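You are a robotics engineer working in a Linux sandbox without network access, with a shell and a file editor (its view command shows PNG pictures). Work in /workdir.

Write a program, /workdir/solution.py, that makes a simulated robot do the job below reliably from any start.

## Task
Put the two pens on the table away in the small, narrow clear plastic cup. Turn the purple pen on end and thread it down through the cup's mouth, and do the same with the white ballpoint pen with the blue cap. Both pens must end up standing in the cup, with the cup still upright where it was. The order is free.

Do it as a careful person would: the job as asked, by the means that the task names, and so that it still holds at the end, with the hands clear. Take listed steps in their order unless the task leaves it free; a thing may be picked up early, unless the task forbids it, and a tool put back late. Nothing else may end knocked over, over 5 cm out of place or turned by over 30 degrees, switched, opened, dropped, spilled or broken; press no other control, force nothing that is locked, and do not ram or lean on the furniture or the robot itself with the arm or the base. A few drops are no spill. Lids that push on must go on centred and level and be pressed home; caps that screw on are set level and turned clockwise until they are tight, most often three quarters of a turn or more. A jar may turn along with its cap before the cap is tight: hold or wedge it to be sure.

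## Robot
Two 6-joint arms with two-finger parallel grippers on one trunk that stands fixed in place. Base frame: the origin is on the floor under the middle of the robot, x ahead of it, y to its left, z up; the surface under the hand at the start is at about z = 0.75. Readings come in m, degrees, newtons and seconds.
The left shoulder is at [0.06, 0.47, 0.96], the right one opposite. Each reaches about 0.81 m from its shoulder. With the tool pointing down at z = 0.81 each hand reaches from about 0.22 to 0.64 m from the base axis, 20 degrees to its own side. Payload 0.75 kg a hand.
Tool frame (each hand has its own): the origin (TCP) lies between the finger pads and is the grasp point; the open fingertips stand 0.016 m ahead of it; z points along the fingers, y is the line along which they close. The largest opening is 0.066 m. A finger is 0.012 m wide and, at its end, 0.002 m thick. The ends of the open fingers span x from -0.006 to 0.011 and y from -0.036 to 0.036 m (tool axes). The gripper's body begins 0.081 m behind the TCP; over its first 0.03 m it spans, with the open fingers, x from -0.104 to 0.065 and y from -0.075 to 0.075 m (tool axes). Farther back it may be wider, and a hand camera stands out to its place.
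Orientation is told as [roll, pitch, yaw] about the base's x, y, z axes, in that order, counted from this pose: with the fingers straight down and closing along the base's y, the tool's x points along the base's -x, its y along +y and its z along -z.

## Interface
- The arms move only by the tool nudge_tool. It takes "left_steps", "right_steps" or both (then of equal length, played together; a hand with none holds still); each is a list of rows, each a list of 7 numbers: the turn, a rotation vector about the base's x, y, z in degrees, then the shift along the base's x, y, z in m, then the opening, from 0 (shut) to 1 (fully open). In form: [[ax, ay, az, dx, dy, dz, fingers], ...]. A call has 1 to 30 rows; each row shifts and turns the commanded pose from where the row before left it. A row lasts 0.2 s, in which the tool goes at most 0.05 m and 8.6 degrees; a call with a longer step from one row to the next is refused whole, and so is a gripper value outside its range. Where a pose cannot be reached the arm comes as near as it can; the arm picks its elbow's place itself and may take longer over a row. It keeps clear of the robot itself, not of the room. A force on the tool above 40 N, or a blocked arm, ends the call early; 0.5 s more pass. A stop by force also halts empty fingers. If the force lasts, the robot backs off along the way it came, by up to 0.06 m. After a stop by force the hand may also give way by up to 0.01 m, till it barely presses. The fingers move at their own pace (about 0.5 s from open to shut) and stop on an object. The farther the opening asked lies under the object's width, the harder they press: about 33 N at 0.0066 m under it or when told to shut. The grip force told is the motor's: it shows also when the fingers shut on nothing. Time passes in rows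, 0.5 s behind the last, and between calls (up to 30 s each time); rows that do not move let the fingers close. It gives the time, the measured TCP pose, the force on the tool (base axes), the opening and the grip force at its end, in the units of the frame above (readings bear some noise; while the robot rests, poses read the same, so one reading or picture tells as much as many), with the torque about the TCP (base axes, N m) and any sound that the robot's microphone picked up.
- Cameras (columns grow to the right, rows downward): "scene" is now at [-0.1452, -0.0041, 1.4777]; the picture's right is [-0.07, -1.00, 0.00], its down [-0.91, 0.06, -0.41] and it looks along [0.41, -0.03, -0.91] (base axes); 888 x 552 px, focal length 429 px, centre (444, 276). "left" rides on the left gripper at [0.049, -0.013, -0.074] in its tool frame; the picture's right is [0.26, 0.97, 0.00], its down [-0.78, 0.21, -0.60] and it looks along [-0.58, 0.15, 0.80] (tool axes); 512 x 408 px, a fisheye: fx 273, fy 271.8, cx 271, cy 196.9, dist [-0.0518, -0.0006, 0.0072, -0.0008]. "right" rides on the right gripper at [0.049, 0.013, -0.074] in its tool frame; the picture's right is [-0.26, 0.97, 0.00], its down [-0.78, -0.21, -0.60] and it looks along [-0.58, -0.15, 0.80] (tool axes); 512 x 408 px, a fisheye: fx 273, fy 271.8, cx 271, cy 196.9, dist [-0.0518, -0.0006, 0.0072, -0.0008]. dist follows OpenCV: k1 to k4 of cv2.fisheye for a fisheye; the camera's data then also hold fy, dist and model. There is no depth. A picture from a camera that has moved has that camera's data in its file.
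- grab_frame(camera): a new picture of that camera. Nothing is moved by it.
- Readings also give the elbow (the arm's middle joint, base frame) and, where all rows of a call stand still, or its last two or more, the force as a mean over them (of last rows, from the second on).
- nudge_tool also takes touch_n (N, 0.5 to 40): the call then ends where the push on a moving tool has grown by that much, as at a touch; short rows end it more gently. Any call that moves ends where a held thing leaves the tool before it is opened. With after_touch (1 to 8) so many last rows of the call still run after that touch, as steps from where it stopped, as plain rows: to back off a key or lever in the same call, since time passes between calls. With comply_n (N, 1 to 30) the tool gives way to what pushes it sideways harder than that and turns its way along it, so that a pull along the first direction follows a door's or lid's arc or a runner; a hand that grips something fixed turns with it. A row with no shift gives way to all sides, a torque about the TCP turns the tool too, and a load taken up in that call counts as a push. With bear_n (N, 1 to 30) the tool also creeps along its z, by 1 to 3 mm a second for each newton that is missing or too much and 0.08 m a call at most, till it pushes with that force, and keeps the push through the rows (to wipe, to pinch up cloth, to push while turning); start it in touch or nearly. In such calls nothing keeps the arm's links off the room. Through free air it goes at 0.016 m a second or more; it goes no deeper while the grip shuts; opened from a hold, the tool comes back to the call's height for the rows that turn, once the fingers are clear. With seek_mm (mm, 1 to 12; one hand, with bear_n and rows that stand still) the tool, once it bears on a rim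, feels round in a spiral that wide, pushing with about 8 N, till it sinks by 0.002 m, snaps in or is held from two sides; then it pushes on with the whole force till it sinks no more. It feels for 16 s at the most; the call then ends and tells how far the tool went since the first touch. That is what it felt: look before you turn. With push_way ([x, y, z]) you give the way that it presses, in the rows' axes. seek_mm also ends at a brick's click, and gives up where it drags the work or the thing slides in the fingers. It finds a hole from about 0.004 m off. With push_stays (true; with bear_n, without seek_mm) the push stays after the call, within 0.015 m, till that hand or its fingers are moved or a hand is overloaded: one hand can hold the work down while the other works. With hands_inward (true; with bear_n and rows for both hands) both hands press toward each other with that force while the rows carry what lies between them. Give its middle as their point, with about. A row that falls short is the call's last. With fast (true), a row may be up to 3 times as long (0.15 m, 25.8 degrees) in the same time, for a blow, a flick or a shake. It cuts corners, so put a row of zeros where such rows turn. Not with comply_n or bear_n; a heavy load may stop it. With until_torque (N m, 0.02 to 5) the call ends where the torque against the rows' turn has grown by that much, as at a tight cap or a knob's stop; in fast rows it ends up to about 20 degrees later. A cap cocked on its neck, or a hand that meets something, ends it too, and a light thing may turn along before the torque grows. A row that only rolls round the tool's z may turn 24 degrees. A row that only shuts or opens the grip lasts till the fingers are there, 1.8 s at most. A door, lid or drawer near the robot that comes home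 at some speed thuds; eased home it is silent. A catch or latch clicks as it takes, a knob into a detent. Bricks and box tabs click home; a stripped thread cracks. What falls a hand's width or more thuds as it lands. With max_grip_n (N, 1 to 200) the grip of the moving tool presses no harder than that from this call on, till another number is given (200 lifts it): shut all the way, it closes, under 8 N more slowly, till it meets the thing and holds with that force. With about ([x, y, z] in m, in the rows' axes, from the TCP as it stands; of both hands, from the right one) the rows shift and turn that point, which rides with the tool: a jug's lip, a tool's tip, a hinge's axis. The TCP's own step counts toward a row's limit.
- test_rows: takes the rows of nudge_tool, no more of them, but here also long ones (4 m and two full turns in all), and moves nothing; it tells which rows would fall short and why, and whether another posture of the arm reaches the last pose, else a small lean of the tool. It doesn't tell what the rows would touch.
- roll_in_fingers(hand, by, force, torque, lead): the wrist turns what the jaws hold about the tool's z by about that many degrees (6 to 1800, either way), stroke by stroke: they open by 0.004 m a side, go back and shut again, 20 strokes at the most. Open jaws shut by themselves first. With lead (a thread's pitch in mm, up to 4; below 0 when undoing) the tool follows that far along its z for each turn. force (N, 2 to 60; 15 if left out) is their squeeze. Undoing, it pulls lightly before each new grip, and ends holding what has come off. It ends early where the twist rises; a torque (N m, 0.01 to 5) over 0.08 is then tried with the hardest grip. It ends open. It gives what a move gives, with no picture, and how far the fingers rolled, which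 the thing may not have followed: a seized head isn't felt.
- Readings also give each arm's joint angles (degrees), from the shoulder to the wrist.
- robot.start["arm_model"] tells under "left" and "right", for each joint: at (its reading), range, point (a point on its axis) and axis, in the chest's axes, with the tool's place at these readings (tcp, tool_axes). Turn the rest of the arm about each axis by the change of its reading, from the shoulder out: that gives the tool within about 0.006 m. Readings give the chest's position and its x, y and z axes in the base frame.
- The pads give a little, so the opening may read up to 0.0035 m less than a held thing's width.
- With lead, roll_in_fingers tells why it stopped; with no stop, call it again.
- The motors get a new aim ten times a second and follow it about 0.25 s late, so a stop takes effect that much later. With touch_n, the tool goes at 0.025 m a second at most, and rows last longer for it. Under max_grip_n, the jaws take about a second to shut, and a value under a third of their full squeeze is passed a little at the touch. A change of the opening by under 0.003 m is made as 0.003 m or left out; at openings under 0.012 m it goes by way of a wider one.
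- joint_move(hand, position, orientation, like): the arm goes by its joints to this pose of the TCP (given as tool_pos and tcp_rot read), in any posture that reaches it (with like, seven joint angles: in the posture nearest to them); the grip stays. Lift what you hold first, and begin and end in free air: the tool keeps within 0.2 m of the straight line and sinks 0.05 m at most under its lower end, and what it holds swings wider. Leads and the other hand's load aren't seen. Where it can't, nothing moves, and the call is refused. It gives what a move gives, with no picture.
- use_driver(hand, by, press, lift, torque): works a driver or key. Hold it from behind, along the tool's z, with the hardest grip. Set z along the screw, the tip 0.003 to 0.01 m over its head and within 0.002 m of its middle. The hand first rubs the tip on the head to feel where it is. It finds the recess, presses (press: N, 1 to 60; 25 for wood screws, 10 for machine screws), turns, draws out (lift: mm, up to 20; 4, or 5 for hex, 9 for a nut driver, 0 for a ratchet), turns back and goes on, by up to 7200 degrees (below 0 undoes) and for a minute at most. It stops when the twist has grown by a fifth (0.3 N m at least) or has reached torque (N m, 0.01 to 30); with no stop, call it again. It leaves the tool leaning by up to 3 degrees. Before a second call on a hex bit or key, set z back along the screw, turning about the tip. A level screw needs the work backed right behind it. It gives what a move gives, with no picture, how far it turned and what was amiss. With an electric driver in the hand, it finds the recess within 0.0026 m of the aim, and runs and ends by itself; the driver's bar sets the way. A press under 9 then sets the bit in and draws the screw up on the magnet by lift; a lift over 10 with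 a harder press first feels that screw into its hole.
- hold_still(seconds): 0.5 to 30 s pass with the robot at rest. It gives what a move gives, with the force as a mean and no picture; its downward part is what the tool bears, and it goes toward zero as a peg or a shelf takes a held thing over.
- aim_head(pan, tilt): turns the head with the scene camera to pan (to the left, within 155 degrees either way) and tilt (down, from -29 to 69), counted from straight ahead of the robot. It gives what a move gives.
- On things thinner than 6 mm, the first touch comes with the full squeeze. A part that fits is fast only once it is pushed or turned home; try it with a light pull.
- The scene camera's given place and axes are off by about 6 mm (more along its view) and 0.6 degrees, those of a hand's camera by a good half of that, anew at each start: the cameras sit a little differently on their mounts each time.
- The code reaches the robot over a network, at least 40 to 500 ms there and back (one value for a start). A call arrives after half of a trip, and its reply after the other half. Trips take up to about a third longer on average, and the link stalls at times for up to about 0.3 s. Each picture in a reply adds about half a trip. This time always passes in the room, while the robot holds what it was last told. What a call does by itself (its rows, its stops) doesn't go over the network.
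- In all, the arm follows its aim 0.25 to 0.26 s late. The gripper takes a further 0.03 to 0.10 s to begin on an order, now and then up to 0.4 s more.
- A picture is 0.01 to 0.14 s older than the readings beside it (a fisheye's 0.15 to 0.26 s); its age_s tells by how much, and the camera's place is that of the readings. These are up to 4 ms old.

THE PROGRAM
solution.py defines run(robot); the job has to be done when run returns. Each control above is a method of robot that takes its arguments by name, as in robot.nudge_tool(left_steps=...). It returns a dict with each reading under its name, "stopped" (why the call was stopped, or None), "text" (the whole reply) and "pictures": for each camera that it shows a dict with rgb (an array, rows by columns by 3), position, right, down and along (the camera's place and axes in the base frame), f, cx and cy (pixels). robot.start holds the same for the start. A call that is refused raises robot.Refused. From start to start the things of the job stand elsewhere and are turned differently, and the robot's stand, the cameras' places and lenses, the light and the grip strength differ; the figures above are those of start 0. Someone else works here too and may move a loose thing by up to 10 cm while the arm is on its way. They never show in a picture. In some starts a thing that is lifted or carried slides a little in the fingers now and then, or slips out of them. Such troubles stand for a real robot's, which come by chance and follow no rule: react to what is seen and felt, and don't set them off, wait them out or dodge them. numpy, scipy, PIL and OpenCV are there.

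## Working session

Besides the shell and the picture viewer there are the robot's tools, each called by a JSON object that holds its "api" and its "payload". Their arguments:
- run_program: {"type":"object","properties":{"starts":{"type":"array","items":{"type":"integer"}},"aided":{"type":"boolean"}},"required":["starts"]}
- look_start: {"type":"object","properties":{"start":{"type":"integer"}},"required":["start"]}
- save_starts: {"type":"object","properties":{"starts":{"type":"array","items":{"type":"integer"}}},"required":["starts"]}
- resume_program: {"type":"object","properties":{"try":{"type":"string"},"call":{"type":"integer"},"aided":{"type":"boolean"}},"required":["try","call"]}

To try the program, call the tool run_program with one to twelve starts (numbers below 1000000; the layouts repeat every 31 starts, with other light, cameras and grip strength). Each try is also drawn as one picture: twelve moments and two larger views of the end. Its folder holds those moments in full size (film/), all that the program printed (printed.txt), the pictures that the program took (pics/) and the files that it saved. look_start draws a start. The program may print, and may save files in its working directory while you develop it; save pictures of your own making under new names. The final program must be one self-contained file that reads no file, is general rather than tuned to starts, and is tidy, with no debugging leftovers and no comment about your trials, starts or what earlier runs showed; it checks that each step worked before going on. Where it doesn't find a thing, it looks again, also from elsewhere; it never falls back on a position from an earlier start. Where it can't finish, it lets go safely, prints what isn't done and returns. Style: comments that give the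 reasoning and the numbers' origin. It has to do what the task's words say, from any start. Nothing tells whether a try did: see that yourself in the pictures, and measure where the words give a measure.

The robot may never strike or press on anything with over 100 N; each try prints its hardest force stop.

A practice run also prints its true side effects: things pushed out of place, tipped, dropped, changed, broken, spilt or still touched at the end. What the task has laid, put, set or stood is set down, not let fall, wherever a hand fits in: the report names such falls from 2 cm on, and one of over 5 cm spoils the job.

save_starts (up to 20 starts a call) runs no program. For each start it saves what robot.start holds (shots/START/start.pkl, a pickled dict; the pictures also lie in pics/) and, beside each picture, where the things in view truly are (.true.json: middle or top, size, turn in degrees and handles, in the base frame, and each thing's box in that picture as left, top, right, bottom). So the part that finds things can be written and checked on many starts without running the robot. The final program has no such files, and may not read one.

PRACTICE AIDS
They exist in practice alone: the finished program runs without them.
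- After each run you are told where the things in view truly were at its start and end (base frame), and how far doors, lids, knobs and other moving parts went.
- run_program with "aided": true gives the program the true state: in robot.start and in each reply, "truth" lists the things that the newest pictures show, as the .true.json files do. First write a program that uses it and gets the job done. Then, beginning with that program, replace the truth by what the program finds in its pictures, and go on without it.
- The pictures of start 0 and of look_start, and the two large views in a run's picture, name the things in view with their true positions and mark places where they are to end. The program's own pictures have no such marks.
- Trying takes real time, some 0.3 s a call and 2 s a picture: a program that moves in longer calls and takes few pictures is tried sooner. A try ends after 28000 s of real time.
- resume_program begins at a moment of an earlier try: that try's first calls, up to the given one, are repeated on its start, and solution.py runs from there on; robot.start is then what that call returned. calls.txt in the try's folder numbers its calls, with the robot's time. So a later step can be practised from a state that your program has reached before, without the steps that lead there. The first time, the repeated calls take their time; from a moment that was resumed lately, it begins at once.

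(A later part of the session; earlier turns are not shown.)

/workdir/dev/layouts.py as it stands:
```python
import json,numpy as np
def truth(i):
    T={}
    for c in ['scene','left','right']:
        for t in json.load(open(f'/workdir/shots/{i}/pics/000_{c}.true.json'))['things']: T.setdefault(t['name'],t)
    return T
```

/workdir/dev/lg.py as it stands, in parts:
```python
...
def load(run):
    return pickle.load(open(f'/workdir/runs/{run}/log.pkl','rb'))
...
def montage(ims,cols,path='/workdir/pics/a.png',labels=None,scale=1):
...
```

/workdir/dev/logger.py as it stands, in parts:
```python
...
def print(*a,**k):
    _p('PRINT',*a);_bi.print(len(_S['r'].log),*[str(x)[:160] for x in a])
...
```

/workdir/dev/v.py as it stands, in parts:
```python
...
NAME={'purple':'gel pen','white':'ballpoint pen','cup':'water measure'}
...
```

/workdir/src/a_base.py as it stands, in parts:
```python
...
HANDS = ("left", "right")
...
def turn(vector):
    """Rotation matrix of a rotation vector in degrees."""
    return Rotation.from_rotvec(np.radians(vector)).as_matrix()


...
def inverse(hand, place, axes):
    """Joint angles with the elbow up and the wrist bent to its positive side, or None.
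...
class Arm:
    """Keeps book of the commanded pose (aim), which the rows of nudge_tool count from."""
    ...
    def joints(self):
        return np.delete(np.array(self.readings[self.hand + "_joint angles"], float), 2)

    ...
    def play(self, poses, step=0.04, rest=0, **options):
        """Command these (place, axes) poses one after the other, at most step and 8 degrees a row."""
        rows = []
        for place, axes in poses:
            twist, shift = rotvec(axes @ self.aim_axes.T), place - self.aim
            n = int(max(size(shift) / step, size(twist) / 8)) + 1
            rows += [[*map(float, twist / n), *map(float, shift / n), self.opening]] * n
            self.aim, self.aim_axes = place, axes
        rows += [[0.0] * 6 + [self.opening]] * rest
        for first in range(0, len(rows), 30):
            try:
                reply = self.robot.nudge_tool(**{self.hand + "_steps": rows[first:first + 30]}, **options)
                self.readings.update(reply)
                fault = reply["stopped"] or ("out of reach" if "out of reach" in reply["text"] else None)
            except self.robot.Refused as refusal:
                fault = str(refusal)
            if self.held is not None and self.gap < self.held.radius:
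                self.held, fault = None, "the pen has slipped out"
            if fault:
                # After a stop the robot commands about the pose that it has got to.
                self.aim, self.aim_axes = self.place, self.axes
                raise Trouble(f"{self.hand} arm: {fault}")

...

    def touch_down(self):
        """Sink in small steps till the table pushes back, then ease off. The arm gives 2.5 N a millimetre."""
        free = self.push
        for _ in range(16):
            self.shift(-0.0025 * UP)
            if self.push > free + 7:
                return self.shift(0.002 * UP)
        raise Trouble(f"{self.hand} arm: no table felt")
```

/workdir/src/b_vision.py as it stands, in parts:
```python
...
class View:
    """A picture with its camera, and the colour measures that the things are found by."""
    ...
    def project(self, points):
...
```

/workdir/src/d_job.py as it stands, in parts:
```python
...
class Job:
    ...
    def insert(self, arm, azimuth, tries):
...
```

```bash
cd /workdir && ls runs runs/008_start12 runs/008_start12/film && cat dev/lg.py dev/logger.py dev/mock.py dev/v.py dev/build.sh && cat runs/008_start12/out.txt | head -150
```

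```text
runs:
003_start0
004_start3
005_start3
006_start2
006_start5
007_start1
007_start14
007_start28
007_start5
008_start0
008_start1
008_start12
008_start2
008_start24
008_start28

runs/008_start12:
calls.txt
film
film.png
log.pkl
out.txt
pics
printed.txt
solution.py

runs/008_start12/film:
00_0s.png
01_17s.png
02_48s.png
03_62s.png
04_86s.png
05_99s.png
06_120s.png
07_144s.png
08_178s.png
09_196s.png
10_234s.png
11_241s.png
import pickle,glob,sys,numpy as np
from PIL import Image,ImageDraw
def load(run):
    return pickle.load(open(f'/workdir/runs/{run}/log.pkl','rb'))
def frames(run):
    s,log=load(run)
    for i,(n,tag,kw,o) in enumerate(log):
        if n=='grab_frame': yield i+1,tag,kw['camera'],o
def montage(ims,cols,path='/workdir/pics/a.png',labels=None,scale=1):
    ims=[Image.fromarray(np.ascontiguousarray(i)) if isinstance(i,np.ndarray) else i for i in ims]
    if scale!=1: ims=[i.resize((int(i.width*scale),int(i.height*scale)),Image.BICUBIC) for i in ims]
    w=max(i.width for i in ims);h=max(i.height for i in ims)
    W=Image.new('RGB',(w*cols,h*((len(ims)+cols-1)//cols)));D=ImageDraw.Draw(W)
    for k,i in enumerate(ims):
        W.paste(i,((k%cols)*w,(k//cols)*h))
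        if labels: D.text(((k%cols)*w+2,(k//cols)*h+h-12),str(labels[k]),fill=(0,255,0))
    W.save(path)


import pickle as _pk, builtins as _bi, inspect as _in, traceback as _tb
_out=open('out.txt','w');_S={}
_NAME={'purple':'gel pen','white':'ballpoint pen','cup':'water measure'}
def _p(*a):
    _bi.print('[%d]'%len(_S['r'].log),*a,file=_out);_out.flush()
def print(*a,**k):
    _p('PRINT',*a);_bi.print(len(_S['r'].log),*[str(x)[:160] for x in a])
class _Log:
    def __init__(s,r): s._r=r;s.start=r.start;s.Refused=r.Refused;s.log=[];s.T={}
    def __getattr__(s,n):
        def f(**kw):
            o=getattr(s._r,n)(**kw)
            tag='/'.join(x.function for x in _in.stack(0)[1:8][::-1] if x.function not in('f','w','do','step','run','_run','look','play','<module>'))
            s.log.append((n,tag,kw,o))
            for t in o.get('truth') or []: s.T[t['name']]=t
            if o.get('stopped'): _p('STOP',o['stopped'][:200])
            return o
        return f
def _tr(k):
    T=_S['r'].T
    if _NAME[k] not in T or _NAME['cup'] not in T or 'centre' not in T[_NAME[k]] or 'centre' not in T[_NAME['cup']]: return None
    c=np.array(T[_NAME['cup']]['centre']);c[2]=.75
    return np.array(T[_NAME[k]]['centre'])-c
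def _wrap(name,show):
    f=globals()[name]
    def w(*a,**k):
        o=f(*a,**k);show(o,*a,**k);return o
    globals()[name]=w
def _m(o,views,e,reach,lean,lying=False):
    if _in.stack(0)[2].function=='find_lying': return
    p,seen=o;j=_S['j'];sn=[[round(x*1e3) for x in y.values()] for y in seen]
    if lying: _p('hover',p.kind,'d',(p.middle-e.middle)*1e3,'turn %.1f'%(bearing(p.axis)-bearing(e.axis)),sn);return
    t=_tr(p.kind);lo,hi=p.ends()
    _p(_in.stack(0)[2].function,p.kind,'tip',(lo-j.cup)*1e3,'lean',np.degrees((hi-lo)[:2]/(hi-lo)[2]),'dtip',(lo-e.ends()[0])*1e3,sn,'' if t is None else 'ERR %s'%((p.middle-j.cup-t)*1e3),'cup',j.cup[:2]*1e3)
_wrap('measure',_m)
_wrap('anchor',lambda o,v,f:_p('anchor %.2f'%o[1],(o[0].position-v.position)*1e3,rotvec(o[0].axes@v.axes.T)))
_wrap('find_cup',lambda o,v,m,s:_p('cup %.2f'%o[1],o[0][:2]*1e3,s))
_wrap('second_stand',lambda o,r,ot,az:_p('second',o[0][:2]*1e3,o[1][:2]*1e3,np.degrees(o[2][:2]),'az',round(az)))
_pick=Job.pick
def _pk2(s,pen,g):
    _p('pick',pen.kind,pen.middle[:2]*1e3,g);_pick(s,pen,g);_p('gap',s.arms[g.hand].gap)
Job.pick=_pk2
def run(robot):
    np.set_printoptions(suppress=True,linewidth=200,precision=1)
    r=_S['r']=_Log(robot);j=_S['j']=Job(r)
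    try: j.do()
    except Exception: _p(_tb.format_exc());raise
    finally: _pk.dump((r.start,r.log),open('log.pkl','wb'))
import glob,sys,time,pickle
sys.path.insert(0,'/workdir/dev')
for f in sorted(glob.glob('/workdir/src/[abcd]_*.py')): exec(compile(open(f).read(),f,'exec'))
from layouts import truth
np.set_printoptions(precision=1,suppress=True,linewidth=200)
NAME={'purple':'gel pen','white':'ballpoint pen'}
class R:
    class Refused(Exception): pass
    def __init__(s,i,move=None):
        s.start=pickle.load(open(f'/workdir/shots/{i}/start.pkl','rb'));T=truth(i)
        s.cup=np.array(T['water measure']['centre']);s.cup[2]=.75
        s.pens={k:Pen(k,np.array(T[n]['centre']),heading(T[n]['yaw']+90)) for k,n in NAME.items()}
        if move: move(s)
        s.pose={h:(Arm(None,h,s.start).place,Arm(None,h,s.start).axes) for h in HANDS};s.gap={h:.066 for h in HANDS};s.held={}
        s.rows=0;s.calls=0;s.pics=0;s.minpitch=180;s.maxstep=0;s.bad=0;s.low=9;s.q={h:inverse(h,*s.pose[h]) for h in HANDS};s.between=9;s.maxz=0;s.minx=9
    def aim_head(s,**k): return {}
    def grab_frame(s,camera): s.pics+=1;return {'pictures':s.start['pictures']}
    def nudge_tool(s,**k):
        h='left' if 'left_steps' in k else 'right';s.calls+=1
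        for r in k[h+'_steps']:
            assert size(r[:3])<=8.6 and size(r[3:6])<=.05
            p,M=s.pose[h];p=p+r[3:6];M=turn(r[:3])@M;s.pose[h]=p,M;s.rows+=1
            q=inverse(h,p,M)
            if q is None: s.bad+=1
            else:
                s.minpitch=min(s.minpitch,q[4]);s.maxstep=max(s.maxstep,abs(q-s.q[h]).max());s.q[h]=q
            g=r[6]*.066
            if g==0 and h not in s.held:
                for kk,pen in s.pens.items():
                    if segment_distance(p,*pen.ends())<.02:
                        L=pen.into(p,M);a=rot_y(-8)@L.axis if False else L.axis;s.held[h]=L
            if h in s.held:
                if g>2*s.held[h].radius: del s.held[h]
                else:
                    g=2*s.held[h].radius;s.pens[s.held[h].kind]=s.held[h].out_of(p,M);s.maxz=max(s.maxz,p[2]);s.minx=min(s.minx,p[0])
            s.gap[h]=g
            (a,ra),(b,rb)=[balls(*s.pose[x],s.held.get(x)) for x in HANDS]
            s.between=min(s.between,(np.linalg.norm(a[:,None]-b,axis=-1)-ra[:,None]-rb).min())
        o={'stopped':None,'text':''}
        for h in HANDS:
            p,M=s.pose[h]
            o.update({h+'_tool_pos':p,h+'_tcp_rot':Rotation.from_matrix(M@np.diag([-1.,1,-1])).as_euler('xyz',degrees=True),h+'_finger_gap':s.gap[h],h+'_force':[0,0,max(0,.766-p[2])*2500],h+'_joint angles':np.insert(s.q[h],2,0)})
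        return o
def find_cup(v,m,sp): return r.cup.copy(),.8
def fit_cup(v,f): return r.cup.copy()
def cup_score(*a): return .8
def anchor(v,f): return v,.8
def find_lying(v,k,c): p=r.pens[k];return Pen(k,p.middle,p.axis) if p.middle[2]<.77 else None
def measure(vs,e,reach,lean,lying=False):
    p=r.pens[e.kind];return Pen(e.kind,p.middle,p.axis),[{'purple':.1 if size(p.middle-e.middle)<.05 else 0}]*len(vs)
View.bare=np.ones((552,888),np.float32)
if __name__=='__main__':
  for i in map(int,sys.argv[1:]) if sys.argv[1:] else range(31):
    r=R(i);t=time.time();msgs=[];_print=__builtins__.print
    print=lambda *a:msgs.append(' '.join(map(str,a)))
    run(r);print=_print
    print(i,'rows',r.rows,'calls',r.calls,'pics',r.pics,'pitch %.0f step %.0f bad %d between %.3f maxz %.2f minx %.2f'%(r.minpitch,r.maxstep,r.bad,r.between,r.maxz,r.minx),[m for m in msgs if 'stands' not in m][:3],'%.0fs'%(time.time()-t))
import glob
for f in sorted(glob.glob('/workdir/src/[abc]_*.py')): exec(compile(open(f).read(),f,'exec'))
from lg import *
from layouts import truth
np.set_printoptions(precision=1,suppress=True,linewidth=200)
NAME={'purple':'gel pen','white':'ballpoint pen','cup':'water measure'}
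def shot(i): return pickle.load(open(f'/workdir/shots/{i}/start.pkl','rb'))
#!/bin/sh
cd /workdir
cat src/a_base.py src/b_vision.py src/c_plan.py src/d_job.py > solution.py
[ "$1" = log ] && cat dev/logger.py >> solution.py
python3 -m py_compile solution.py && wc -l solution.py
[4] cup 0.75 [432.9 122.6] 0.32
[4] pick white [457.5 187.1] Grasp(cost=np.float64(1.355661101248908), hand='left', end=1, slant=10)
[6] cup 0.72 [432.5 122.2] 0.14
[7] hover white d [ 11.9 -14.3   0. ] turn 358.8 [[33, 87]]
[10] hover white d [1.9 2.5 0. ] turn -0.1 [[6, 87]]
[23] gap 0.0094
[25] cup 0.74 [432.9 122.6] 0.14
[27] anchor 0.68 [-8.4 -4.7  2.2] [2.4 1.3 1.5]
[30] see_held white tip [-38.  41. 166.] lean [-0.  -1.9] dtip [-34.4   9.4   0.6] [[48, 75], [42, 90]] ERR [-8.1 -7.4  4.5] cup [433.  122.6]
[35] see_held white tip [-2.3 29.7 96.9] lean [-0.5  4.5] dtip [-0.7  0.3 -0.2] [[45, 63], [45, 90]] ERR [-6.9 -5.6  5.2] cup [433.  122.7]
[40] see_held white tip [ 3.8  1.7 85.9] lean [1.1 4. ] dtip [ 2.7  1.2 -0.6] [[45, 54], [45, 87]] ERR [-4.8 -4.2  4.2] cup [433.  122.6]
[46] see_held white tip [-0.9  0.2 84.6] lean [1.3 3.9] dtip [ 0.3 -0.  -0.7] [[45, 54], [45, 78]] ERR [-5.3 -3.9  3.9] cup [433.2 122.7]
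[51] see_held white tip [ 0.1 -1.2 57.8] lean [0.2 4. ] dtip [-0.  -0.1  0.7] [[45, 69], [45, 96]] ERR [-4.6 -4.1  4.1] cup [433.3 122.8]
[57] see_held white tip [ 2.1  5.8 21.4] lean [0.4 4.1] dtip [-0.2  0.2  0.7] [[48, 81], [27, 96]] ERR [-4.3 -4.   4.7] cup [433.  122.6]
[65] inspect white tip [ 4.2  9.8 13.1] lean [-10.3 -19.9] dtip [0.7 1.6 4.3] [[9, 87], [0, 99]] ERR [ 1.1 -2.6  7.6] cup [433.7 122.3]
[67] cup 0.72 [432.8 122. ] 0.32
[69] anchor 0.64 [-14.2  11.5   4. ] [ 0.4 -1.5 -0.8]
[71] inspect purple tip [-0.  -0.   3.5] lean [0. 0.] dtip [-0. -0. -0.] [[0], [0]] ERR [-47. 250.  69.] cup [433.9 121.6]
[73] inspect purple tip [-0.  -0.   3.5] lean [-0.  0.] dtip [-0. -0. -0.] [[0], [0]] ERR [-47. 250.  69.] cup [434.1 121.6]
[75] inspect white tip [-0.3  0.2 40.5] lean [-12.8 -17.6] dtip [-0.3  0.2 37. ] [[0, 78], [0, 84]] ERR [-6.4 -9.6 35.3] cup [433.9 121.5]
[77] inspect white tip [ 5.5 11.2  8.7] lean [-11.7 -19.1] dtip [ 5.5 11.2  5.2] [[45, 90], [0, 99]] ERR [ 0.8 -0.3  3.2] cup [433.9 121.6]
[78] pick purple [ 480.  -125.4] Grasp(cost=np.float64(0.1619029925626614), hand='right', end=-1, slant=10)
[80] cup 0.73 [432.3 121.9] 0.14
[81] hover purple d [ 19.1 -11.9   0. ] turn 3.2 [[90]]
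[84] hover purple d [-1.8  0.4  0. ] turn 0.3 [[96]]
[96] gap 0.0155
[98] cup 0.73 [433.2 122.1] 0.14
[100] anchor 0.65 [-14.1  11.8   4.8] [ 0.5 -1.1 -0.7]
[102] inspect white tip [ 5.2 11.9  7.6] lean [-11.  -19.7] dtip [-0.4  0.6 -1.1] [[45, 90], [0, 99]] ERR [ 1.3 -0.3  2. ] cup [433.1 122. ]
[102] second [6.  2.6] [ 6. -6.] [0.  6.8] az 82
[105] see_held purple tip [  3.1  28.1 156.3] lean [5.4 6.7] dtip [-23.    4.5   3.7] [[129], [132]] ERR [ 1.8 -2.5 -0. ] cup [433.7 121.5]
[110] see_held purple tip [25.9 27.3 94.9] lean [-0.   6.7] dtip [0.6 1.8 0.3] [[120], [132]] ERR [ 1.9 -1.3 -0.1] cup [433.6 121.7]
[116] PRINT Starting this step anew: the cup is no longer as it stood
[122] cup 0.76 [424.  108.5] 0.32
[124] cup 0.74 [424.2 108.6] 0.14
[126] anchor 0.49 [-5.6  9.1  3.8] [ 1.   0.3 -0.5]
[128] inspect white tip [ 2.8 12.7  7.5] lean [ -7.6 -21.4] dtip [-2.3  0.8 -0.1] [[48, 90], [0, 99]] ERR [ 1.  -0.5  1.9] cup [424.2 108.7]
[128] second [6.1 2.7] [ 9. -3.] [-2.3  4.6] az 90
[131] see_held purple tip [ 26.6  48.1 150.9] lean [-1.5 -2.7] dtip [ 5.4 19.6 -3.7] [[135], [138]] ERR [ 3.7 -1.3 -1.7] cup [424.8 108.7]
[136] see_held purple tip [19.2 27.9 99.2] lean [-2.7  4.7] dtip [-1.7  0.2  0.3] [[141], [138]] ERR [ 2.9 -0.1 -2.7] cup [424.7 108.7]
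[142] see_held purple tip [ 6.   3.6 87.2] lean [-2.6  4.7] dtip [0.1 0.1 0. ] [[141], [138]] ERR [ 1.7 -0.5 -1.6] cup [424.8 108.6]
[148] see_held purple tip [ 6.1  0.3 57.1] lean [-2.3  5.2] dtip [-0.6 -0.   0.8] [[147], [138]] ERR [ 2.2 -0.2 -0.8] cup [424.3 108.3]
[154] see_held purple tip [ 8.2  0.3 23. ] lean [-2.   3.1] dtip [-1.1  1.6  1.2] [[126], [123]] ERR [0.7 0.2 0.3] cup [424.7 109.2]
[162] PRINT Starting this step anew: the cup is no longer as it stood
[165] PRINT The purple pen stands in the cup.
[165] PRINT The white pen stands in the cup.
```

```bash
cd /workdir && cat > /tmp/f1.py <<'E'
import sys;sys.path.insert(0,'/workdir/dev')
exec(open('/workdir/dev/v.py').read())
run=sys.argv[1];lo,hi=int(sys.argv[2]),int(sys.argv[3])
ims=[];lab=[]
s,log=load(run)
cup=None
for i,(n,tag,kw,o) in enumerate(log):
    for t in o.get('truth') or []:
        if t['name']=='water measure' and 'centre' in t: cup=np.array(t['centre'])
    if n=='grab_frame' and lo<=i+1<=hi:
        v=View(o['pictures'][kw['camera']]);c=v.project(cup+[0,0,.04]).astype(int)
        h=70 if kw['camera']=='scene' else 140
        im=Image.fromarray(o['pictures'][kw['camera']]['rgb']).crop((c[0]-h*3//4,c[1]-h,c[0]+h*3//4,c[1]+h)).resize((300,400),Image.BICUBIC)
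        ims.append(im);lab.append(f'{i+1} {kw["camera"]}')
montage(ims,6,labels=lab)
E
python3 /tmp/f1.py 008_start12 100 170 && python3 - <<'E'
import sys;sys.path.insert(0,'/workdir/dev')
exec(open('/workdir/dev/v.py').read())
s,log=load('008_start12')
for i,(n,tag,kw,o) in enumerate(log):
    if 54<=i+1<=66 or 149<=i+1<=165:
        T={t['name']:t for t in o.get('truth') or []}
        h='left' if i<70 else 'right'
        print(i+1,n,tag,np.array(o.get(h+'_tool_pos',[0]))*1e3,o.get(h+'_force'),o.get(h+'_finger_gap'),[(k[:3],np.array(T[k].get('centre',[0]))*1e3,T[k].get('tilt')) for k in NAME.values() if k in T])
E
```

```text
54 nudge_tool insert/steer/go [468.4 147.8 889.8] [-11.9, 2.5, 7.2] 0.0094 [('gel', array([ 499., -140.,  757.]), 0), ('bal', array([457., 126., 839.]), 96), ('wat', array([451., 111., 788.]), 0)]
55 nudge_tool insert/steer/go [469.  147.6 890.1] [-9.5, 2.3, 6.8] 0.0094 [('gel', array([ 499., -140.,  757.]), 0), ('bal', array([458., 126., 839.]), 96), ('wat', array([451., 111., 788.]), 0)]
56 grab_frame insert/see_held/cup_views [0.] None None [('gel', array([ 499., -140.,  757.]), 0), ('bal', array([458., 126., 839.]), 96), ('wat', array([451., 111., 788.]), 0)]
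57 grab_frame insert/see_held/cup_views [0.] None None [('gel', array([ 499., -140.,  757.]), 0), ('bal', array([458., 126., 839.]), 96), ('wat', array([451., 111., 788.]), 0)]
58 nudge_tool insert/steer/go [468.9 151.  877.3] [-11.1, 2.6, 8.0] 0.0094 [('gel', array([ 499., -140.,  757.]), 0), ('bal', array([457., 129., 827.]), 96), ('wat', array([452., 112., 788.]), 2)]
59 nudge_tool insert/steer/go [470.1 151.2 877.3] [-9.2, 2.2, 9.0] 0.0094 [('gel', array([ 499., -140.,  757.]), 0), ('bal', array([458., 129., 827.]), 96), ('wat', array([453., 112., 788.]), 3)]
60 nudge_tool insert/fingers [469.5 151.3 874.4] [-3.8, 1.0, 4.8] 0.0213 [('gel', array([ 499., -140.,  757.]), 0), ('bal', array([443.,  99., 823.]), 73), ('wat', array([452., 110., 788.]), 0)]
61 nudge_tool insert/shift [465.1 200.2 869.7] [13.3, -3.1, -12.1] 0.0213 [('gel', array([ 499., -140.,  757.]), 0), ('bal', array([443.,  99., 823.]), 73), ('wat', array([452., 110., 788.]), 0)]
62 nudge_tool insert/shift [467.  230.  951.8] [13.5, -2.7, -7.3] 0.0213 [('gel', array([ 499., -140.,  757.]), 0), ('bal', array([443.,  99., 823.]), 73), ('wat', array([452., 110., 788.]), 0)]
63 nudge_tool insert/park/travel/sweep [ 331.   470.1 1012. ] [14.2, -0.1, 4.7] 0.0213 [('gel', array([ 499., -140.,  757.]), 0), ('bal', array([443.,  99., 823.]), 73), ('wat', array([452., 110., 788.]), 0)]
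64 grab_frame insert/inspect/cup_views [0.] None None [('gel', array([ 499., -140.,  757.]), 0), ('bal', array([443.,  99., 823.]), 73), ('wat', array([452., 110., 788.]), 0)]
65 grab_frame insert/inspect/cup_views [0.] None None [('gel', array([ 499., -140.,  757.]), 0), ('bal', array([443.,  99., 823.]), 73), ('wat', array([452., 110., 788.]), 0)]
66 nudge_tool survey/park/travel/sweep [ 330.1  471.3 1011.6] [7.5, 1.4, 0.6] 0.0213 [('gel', array([ 499., -140.,  757.]), 0), ('bal', array([443.,  99., 823.]), 73), ('wat', array([452., 110., 788.]), 0)]
149 nudge_tool insert/steer/go [434.3 101.7 914.4] [-0.9, -1.3, 5.1] 0.0138 [('gel', array([443., 104., 862.]), 83), ('bal', array([429.,  87., 824.]), 76), ('wat', array([440.,  97., 788.]), 0)]
150 nudge_tool insert/steer/go [434.8 101.3 913.1] [3.0, 3.7, 3.4] 0.0138 [('gel', array([444., 103., 861.]), 83), ('bal', array([429.,  87., 824.]), 76), ('wat', array([440.,  97., 788.]), 0)]
151 nudge_tool insert/steer/go [435.7  99.5 897.3] [1.4, 2.9, 6.1] 0.0138 [('gel', array([445., 102., 845.]), 84), ('bal', array([429.,  87., 824.]), 76), ('wat', array([440.,  97., 788.]), 0)]
152 nudge_tool insert/steer/go [436.4  98.8 896.6] [5.0, 5.8, 6.7] 0.0138 [('gel', array([445., 101., 845.]), 84), ('bal', array([429.,  87., 823.]), 75), ('wat', array([440.,  97., 787.]), 0)]
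153 grab_frame insert/see_held/cup_views [0.] None None [('gel', array([445., 101., 845.]), 84), ('bal', array([429.,  87., 823.]), 75), ('wat', array([440.,  97., 787.]), 0)]
154 grab_frame insert/see_held/cup_views [0.] None None [('gel', array([445., 101., 845.]), 84), ('bal', array([429.,  87., 823.]), 75), ('wat', array([440.,  97., 787.]), 0)]
155 nudge_tool insert/steer/go [436.5  99.  896.2] [-9.7, -10.2, 15.5] 0.0138 [('gel', array([445., 102., 844.]), 84), ('bal', array([429.,  87., 823.]), 75), ('wat', array([440.,  97., 787.]), 0)]
156 nudge_tool insert/steer/go [437.7 100.9 896.5] [-9.4, -10.2, 21.5] 0.0138 [('gel', array([446., 103., 845.]), 84), ('bal', array([430.,  89., 823.]), 75), ('wat', array([441.,  98., 787.]), 0)]
157 nudge_tool insert/fingers [439.2 100.  896.2] [-8.0, -10.7, 20.2] 0.0258 [('gel', array([450., 105., 828.]), 83), ('bal', array([428.,  89., 823.]), 75), ('wat', array([440.,  99., 788.]), 2)]
158 nudge_tool insert/shift [434.2  45.2 860. ] [6.3, 7.1, -1.4] 0.0257 [('gel', array([425.,  55., 760.]), 175), ('bal', array([413.,  58., 762.]), 6), ('wat', array([441., 109., 772.]), 88)]
159 nudge_tool insert/shift [434.6  16.8 927.5] [12.5, 12.7, -6.3] 0.0257 [('gel', array([426.,  55., 760.]), 178), ('bal', array([414.,  57., 762.]), 6), ('wat', array([442., 109., 772.]), 88)]
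160 nudge_tool insert/park/travel/sweep [ 334.3 -468.5 1010.7] [11.2, 1.6, 0.4] 0.0257 [('gel', array([426.,  55., 760.]), 178), ('bal', array([414.,  57., 762.]), 6), ('wat', array([442., 109., 772.]), 88)]
161 grab_frame insert/inspect/cup_views [0.] None None [('gel', array([426.,  55., 760.]), 178), ('bal', array([414.,  57., 762.]), 6), ('wat', array([442., 109., 772.]), 88)]
162 grab_frame insert/inspect/cup_views [0.] None None [('gel', array([426.,  55., 760.]), 178), ('bal', array([414.,  57., 762.]), 6), ('wat', array([442., 109., 772.]), 88)]
163 nudge_tool clear_away/back_off/fingers [ 334.  -468.7 1010.6] [10.4, 1.1, -0.2] 0.0257 [('gel', array([426.,  55., 760.]), 178), ('bal', array([414.,  57., 762.]), 6), ('wat', array([442., 109., 772.]), 88)]
164 nudge_tool clear_away/back_off/shift [ 333.6 -468.7 1010.4] [9.8, 0.9, -0.5] 0.0257 [('gel', array([426.,  55., 760.]), 178), ('bal', array([414.,  57., 762.]), 6), ('wat', array([442., 109., 772.]), 88)]
165 nudge_tool clear_away/park/travel/sweep [ 333.1 -468.8 1010.4] [9.1, 0.6, -0.7] 0.0257 [('gel', array([426.,  55., 760.]), 178), ('bal', array([414.,  57., 762.]), 6), ('wat', array([442., 109., 772.]), 88)]
```

View /workdir/pics/a.png

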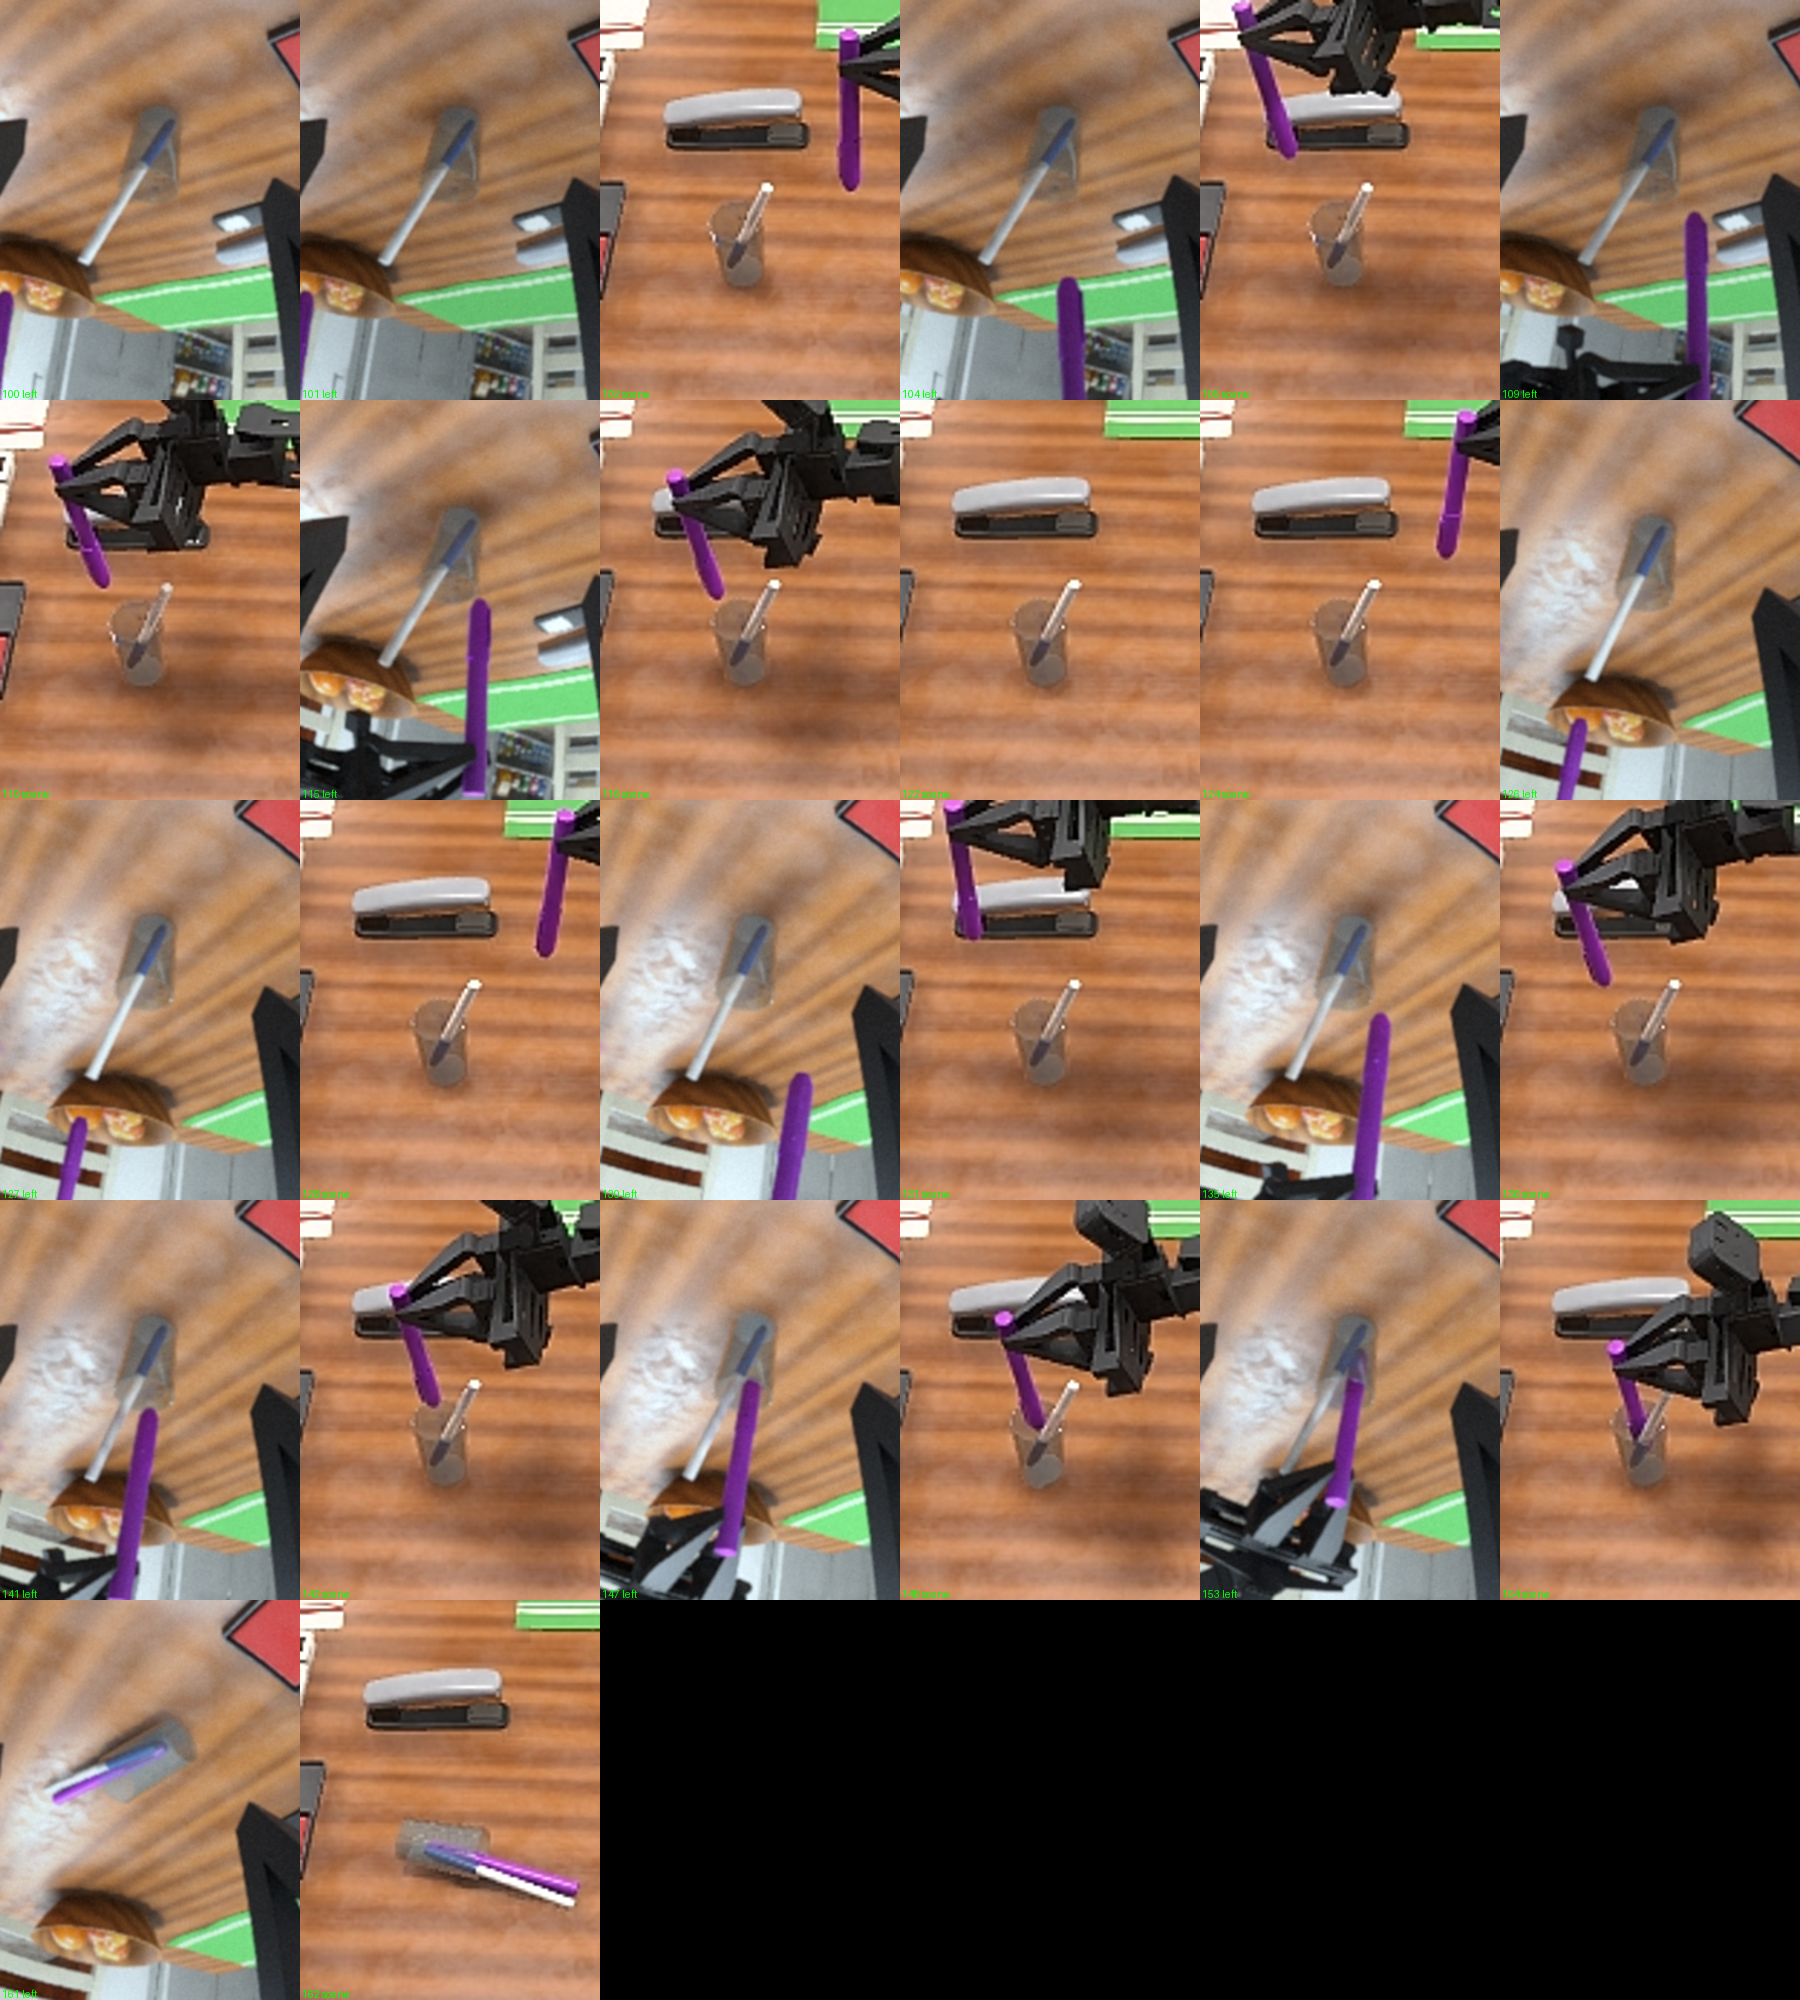

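```bash
cd /workdir && cat > /tmp/l1.py <<'E'
import sys;sys.path.insert(0,'/workdir/dev')
exec(open('/workdir/dev/v.py').read())
s,log=load(sys.argv[1]);lo,hi=int(sys.argv[2]),int(sys.argv[3])
for i,(n,tag,kw,o) in enumerate(log):
    if lo<=i+1<=hi and n!='grab_frame':
        T={t['name']:t for t in o.get('truth') or []}
        h='left' if 'left_steps' in kw else 'right'
        rows=np.array(kw.get(h+'_steps',[[0]*7]))
        print(i+1,tag[-18:],h[0],len(rows),'d',rows[:,3:6].sum(0)*1e3,rows[:,:3].sum(0),'at',np.array(o.get(h+'_tool_pos',[0]))*1e3,'F',o.get(h+'_force'),o.get(h+'_finger_gap'),*['%s %s %s'%(k[:3],(np.array(T[k].get('centre',[0]))*1e3).round().astype(int),T[k].get('tilt')) for k in NAME.values() if k in T])
E
python3 /tmp/l1.py 008_start12 98 118; python3 /tmp/l1.py 008_start12 28 60; cat runs/008_start12/printed.txt
```

```text
99 hored/travel/sweep l 12 d [   0.3 -231.4  -70. ] [-12.5 -23.8 -52.1] at [331.2 239.9 948.2] F [1.8, 0.1, 8.6] 0.066 gel [416   8 987] 89 bal [443  99 823] 73 wat [452 110 788] 0
103 insert/steer/go r 8 d [ 42.  149.4  -2.6] [-7.1 -0.4 -1.2] at [ 458.9  149.9 1025.4] F [-18.2, -19.3, -1.0] 0.0155 gel [460 149 978] 82 bal [443  99 823] 73 wat [452 110 788] 0
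106 insert/steer/go r 2 d [10.7 -1.3  5.1] [-0.1 -5.2  1.6] at [ 466.7  150.3 1029.2] F [-20.2, -18.0, -1.1] 0.0155 gel [472 149 982] 83 bal [443  99 823] 73 wat [452 110 788] 0
107 insert/steer/go r 6 d [  3.6  -1.7 -61.6] [0. 0. 0.] at [468.2 148.9 974.2] F [2.4, 2.8, 4.0] 0.0155 gel [474 148 926] 83 bal [443  99 823] 73 wat [452 110 788] 0
108 insert/steer/go r 2 d [ 0.9 -0.4 -6.5] [0. 0. 0.] at [469.9 148.6 965.2] F [-6.9, -8.3, 3.3] 0.0155 gel [476 147 917] 83 bal [443  99 823] 73 wat [452 110 788] 0
111 insert/steer/go r 5 d [-19.9 -23.3  -8. ] [0. 0. 0.] at [451.  126.6 945.6] F [14.7, 16.5, -1.9] 0.0155 gel [458 126 897] 83 bal [433  85 823] 72 wat [440  97 788] 0
112 insert/steer/go r 3 d [ 0.2 -0.8 11.5] [0. 0. 0.] at [450.3 125.2 945.9] F [14.1, 17.2, -6.2] 0.0155 gel [456 124 897] 83 bal [433  85 823] 72 wat [440  97 788] 0
113 insert/steer/go r 3 d [ 0.3  1.  11.2] [ 0.6 -0.9 -0.3] at [451.6 124.5 948.1] F [7.9, 8.5, -7.7] 0.0155 gel [458 123 900] 82 bal [433  85 823] 72 wat [440  97 788] 0
114 insert/steer/go r 3 d [-1.1  1.9  8.9] [ 0.8 -0.8  0. ] at [452.  125.9 954.2] F [1.5, 0.3, -8.4] 0.0155 gel [458 125 906] 83 bal [433  85 823] 72 wat [440  97 788] 0
117 y/back_off/fingers l 3 d [0. 0. 0.] [0. 0. 0.] at [329.7 240.6 945.2] F [-1.1, 0.9, 2.4] 0.066 gel [459 125 907] 83 bal [433  85 823] 72 wat [440  97 788] 0
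118 way/back_off/shift l 5 d [-12.4  18.1  44.9] [0. 0. 0.] at [315.3 258.6 979.3] F [0.2, -1.2, -9.5] 0.066 gel [459 125 908] 83 bal [433  85 823] 72 wat [440  97 788] 0
28 insert/steer/go l 4 d [  7.8 -71.7   4.3] [-3.7 -1.1  1.2] at [ 428.3  173.4 1036.8] F [-13.2, 4.2, 1.8] 0.0094 gel [ 499 -140  757] 0 bal [421 157 984] 90 wat [451 111 788] 0
31 insert/steer/go l 4 d [37.1  1.  -8. ] [-5.8  0.7 -0.2] at [ 464.3  172.6 1028.8] F [-14.3, 3.2, 1.6] 0.0094 gel [ 499 -140  757] 0 bal [456 151 977] 96 wat [451 111 788] 0
32 insert/steer/go l 6 d [  0.9   1.5 -63. ] [0. 0. 0.] at [466.2 173.5 969.8] F [1.2, -2.2, 4.5] 0.0094 gel [ 499 -140  757] 0 bal [457 151 918] 96 wat [451 111 788] 0
33 insert/steer/go l 2 d [-2.6  0.5 -3.5] [0. 0. 0.] at [464.8 173.8 966.3] F [4.4, -2.0, 4.7] 0.0094 gel [ 499 -140  757] 0 bal [456 152 915] 96 wat [451 111 788] 0
36 insert/steer/go l 6 d [  5.  -30.  -10.5] [0.6 1.2 0. ] at [466.6 146.8 953.8] F [-13.3, 6.4, 4.5] 0.0094 gel [ 499 -140  757] 0 bal [456 125 903] 96 wat [451 111 788] 0
37 insert/steer/go l 2 d [ 4.5 -2.6  1.5] [0. 0. 0.] at [472.1 143.8 954.8] F [-12.9, 5.0, 5.0] 0.0094 gel [ 499 -140  757] 0 bal [462 122 904] 95 wat [451 111 788] 0
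38 insert/steer/go l 2 d [-1.1  0.   0.6] [0. 0. 0.] at [472.  143.4 954.9] F [-3.9, 2.0, 2.2] 0.0094 gel [ 499 -140  757] 0 bal [461 122 904] 95 wat [451 111 788] 0
41 insert/steer/go l 2 d [-3.7 -0.9  1.1] [0. 0. 0.] at [469.8 142.5 952.8] F [8.6, -0.7, -1.1] 0.0094 gel [ 499 -140  757] 0 bal [459 120 902] 95 wat [451 111 788] 0
42 insert/steer/go l 2 d [-1.5  0.   3.2] [0. 0. 0.] at [468.6 142.1 951.5] F [6.9, -1.9, -3.6] 0.0094 gel [ 499 -140  757] 0 bal [457 120 900] 95 wat [451 111 788] 0
43 insert/steer/go l 2 d [-0.4  0.2  4.5] [-0.1 -0.8 -0. ] at [467.8 142.7 949.7] F [9.5, -1.8, -9.4] 0.0094 gel [ 499 -140  757] 0 bal [457 121 899] 95 wat [451 111 788] 0
44 insert/steer/go l 2 d [ 0.4 -0.5  6.3] [-0.2 -0.8 -0.1] at [467.5 141.6 954.3] F [4.1, -1.3, -8.9] 0.0094 gel [ 499 -140  757] 0 bal [457 120 903] 95 wat [451 111 788] 0
47 insert/steer/go l 4 d [  0.9  -0.4 -12.6] [0. 0. 0.] at [467.3 141.4 956.3] F [-6.3, 0.9, 4.2] 0.0094 gel [ 499 -140  757] 0 bal [458 119 905] 96 wat [451 111 788] 0
48 insert/steer/go l 4 d [ -0.9   0.1 -14. ] [0.2 0.9 0.1] at [467.4 141.1 944.7] F [-3.4, 1.6, 3.7] 0.0094 gel [ 499 -140  757] 0 bal [457 119 894] 95 wat [451 111 788] 0
49 insert/steer/go l 5 d [ -1.4  -0.6 -17.4] [0. 0. 0.] at [466.3 140.6 927.4] F [-3.7, 1.5, 4.1] 0.0094 gel [ 499 -140  757] 0 bal [456 119 876] 95 wat [451 111 788] 0
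52 insert/steer/go l 6 d [  0.4   4.2 -20.9] [0. 0. 0.] at [464.9 143.2 905.2] F [-6.2, 1.5, 5.2] 0.0094 gel [ 499 -140  757] 0 bal [454 121 854] 96 wat [451 111 788] 0
53 insert/steer/go l 2 d [2.1 1.6 1.2] [0. 0. 0.] at [465.8 146.1 903.9] F [-11.8, 3.2, 3.8] 0.0094 gel [ 499 -140  757] 0 bal [455 124 853] 95 wat [451 111 788] 0
54 insert/steer/go l 5 d [  2.7   1.8 -15.4] [0. 0. 0.] at [468.4 147.8 889.8] F [-11.9, 2.5, 7.2] 0.0094 gel [ 499 -140  757] 0 bal [457 126 839] 96 wat [451 111 788] 0
55 insert/steer/go l 2 d [ 0.2  0.7 -1.4] [0. 0. 0.] at [469.  147.6 890.1] F [-9.5, 2.3, 6.8] 0.0094 gel [ 499 -140  757] 0 bal [458 126 839] 96 wat [451 111 788] 0
58 insert/steer/go l 5 d [ -0.5   3.3 -14.9] [0. 0. 0.] at [468.9 151.  877.3] F [-11.1, 2.6, 8.0] 0.0094 gel [ 499 -140  757] 0 bal [457 129 827] 96 wat [452 112 788] 2
59 insert/steer/go l 2 d [-0.6  0.3 -2.1] [0. 0. 0.] at [470.1 151.2 877.3] F [-9.2, 2.2, 9.0] 0.0094 gel [ 499 -140  757] 0 bal [458 129 827] 96 wat [453 112 788] 3
60 insert/fingers l 4 d [0. 0. 0.] [0. 0. 0.] at [469.5 151.3 874.4] F [-3.8, 1.0, 4.8] 0.0213 gel [ 499 -140  757] 0 bal [443  99 823] 73 wat [452 110 788] 0
116 Starting this step anew: the cup is no longer as it stood
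162 Starting this step anew: the cup is no longer as it stood
165 The purple pen stands in the cup.
165 The white pen stands in the cup.
```

```bash
cd /workdir && cat > dev/fr.py <<'E'
import sys;sys.path.insert(0,'/workdir/dev')
exec(open('/workdir/dev/v.py').read())
def series(run):
    s,log=load(run);rd=dict(s);arms={h:Arm(None,h,rd) for h in HANDS};out=[]
    for i,(n,tag,kw,o) in enumerate(log):
        if n!='nudge_tool':
            continue
        h='left' if 'left_steps' in kw else 'right';a=arms[h]
        q0=a.joints.copy();c0=inverse(h,a.aim,a.aim_axes);cs=[]
        for r in kw[h+'_steps']:
            a.aim=a.aim+r[3:6];a.aim_axes=turn(r[:3])@a.aim_axes;cs.append(inverse(h,a.aim,a.aim_axes))
        rd.update(o);c=cs[-1]
        if o['stopped'] or 'out of reach' in o['text']: a.aim,a.aim_axes=a.place,a.axes;continue
        if c is None or c0 is None: continue
        out.append(dict(i=i+1,tag=tag,h=h,q0=q0,q=a.joints.copy(),c0=c0,c=c,cs=cs,qi=inverse(h,a.place,a.axes),place=a.place,axes=a.axes,F=o[h+'_force'],t=o['t']))
    return out
if __name__=='__main__':
    import matplotlib;matplotlib.use('Agg');import matplotlib.pyplot as plt
    runs=sys.argv[1:]
    fig,ax=plt.subplots(len(runs),6,figsize=(20,3*len(runs)),squeeze=False)
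    for k,run in enumerate(runs):
        S=series(run)
        for d in S:
            if 'touch_down' in d['tag']: continue
            ins='insert/steer' in d['tag']
            for j in range(6):
                ax[k,j].plot(np.clip(d['q'][j]-d['q0'][j],-4,4),d['c'][j]-d['q'][j],'o' if ins else '.',ms=4 if ins else 3,color={'left':'b' if ins else 'c','right':'r' if ins else 'orange'}[d['h']])
        for j in range(6): ax[k,j].grid();ax[k,j].set_title(f'{run} j{j}',fontsize=8)
    plt.tight_layout();plt.savefig('/workdir/pics/a.png',dpi=90)
E
python3 -c "import matplotlib" ; python3 dev/fr.py 008_start{0,1,2,12,24,28} && echo ok
```

```text
Traceback (most recent call last):
  File "<string>", line 1, in <module>
    import matplotlib
ModuleNotFoundError: No module named 'matplotlib'
Traceback (most recent call last):
  File "/workdir/dev/fr.py", line 18, in <module>
    import matplotlib;matplotlib.use('Agg');import matplotlib.pyplot as plt
    ^^^^^^^^^^^^^^^^^
ModuleNotFoundError: No module named 'matplotlib'
```

```bash
cd /workdir && python3 - <<'E'
s=open('dev/fr.py').read()
s=s[:s.index("if __name__")]+'''
def panel(pts,xr,yr,title,w=320,h=240):
    im=Image.new('RGB',(w,h),'white');D=ImageDraw.Draw(im)
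    X=lambda x:(x-xr[0])/(xr[1]-xr[0])*(w-1);Y=lambda y:(h-1)*(1-(y-yr[0])/(yr[1]-yr[0]))
    for x in np.arange(np.ceil(xr[0]),xr[1]+.01,max(1,round((xr[1]-xr[0])/10))): D.line([X(x),0,X(x),h],fill=(120,)*3 if x==0 else (225,)*3)
    for y in np.arange(np.ceil(yr[0]),yr[1]+.01): D.line([0,Y(y),w,Y(y)],fill=(120,)*3 if y==0 else (225,)*3)
    for x,y,c in pts: D.ellipse([X(x)-2,Y(y)-2,X(x)+2,Y(y)+2],fill=c)
    D.text((3,3),title,fill='black');D.rectangle([0,0,w-1,h-1],outline='black');return im
if __name__=='__main__':
    ims=[]
    for run in sys.argv[1:]:
        S=[d for d in series(run) if 'touch_down' not in d['tag']]
        for j in range(6):
            ims.append(panel([(np.clip(d['q'][j]-d['q0'][j],-3.8,3.8),d['c'][j]-d['q'][j],{('left',1):'blue',('left',0):'cyan',('right',1):'red',('right',0):'orange'}[d['h'],'insert/steer' in d['tag']]) for d in S],(-4,4),(-3,3),f'{run} j{j}'))
    montage(ims,6)
'''
open('dev/fr.py','w').write(s)
E
python3 dev/fr.py 008_start{0,1,2,12,24,28} && echo ok
```

```text
ok
```

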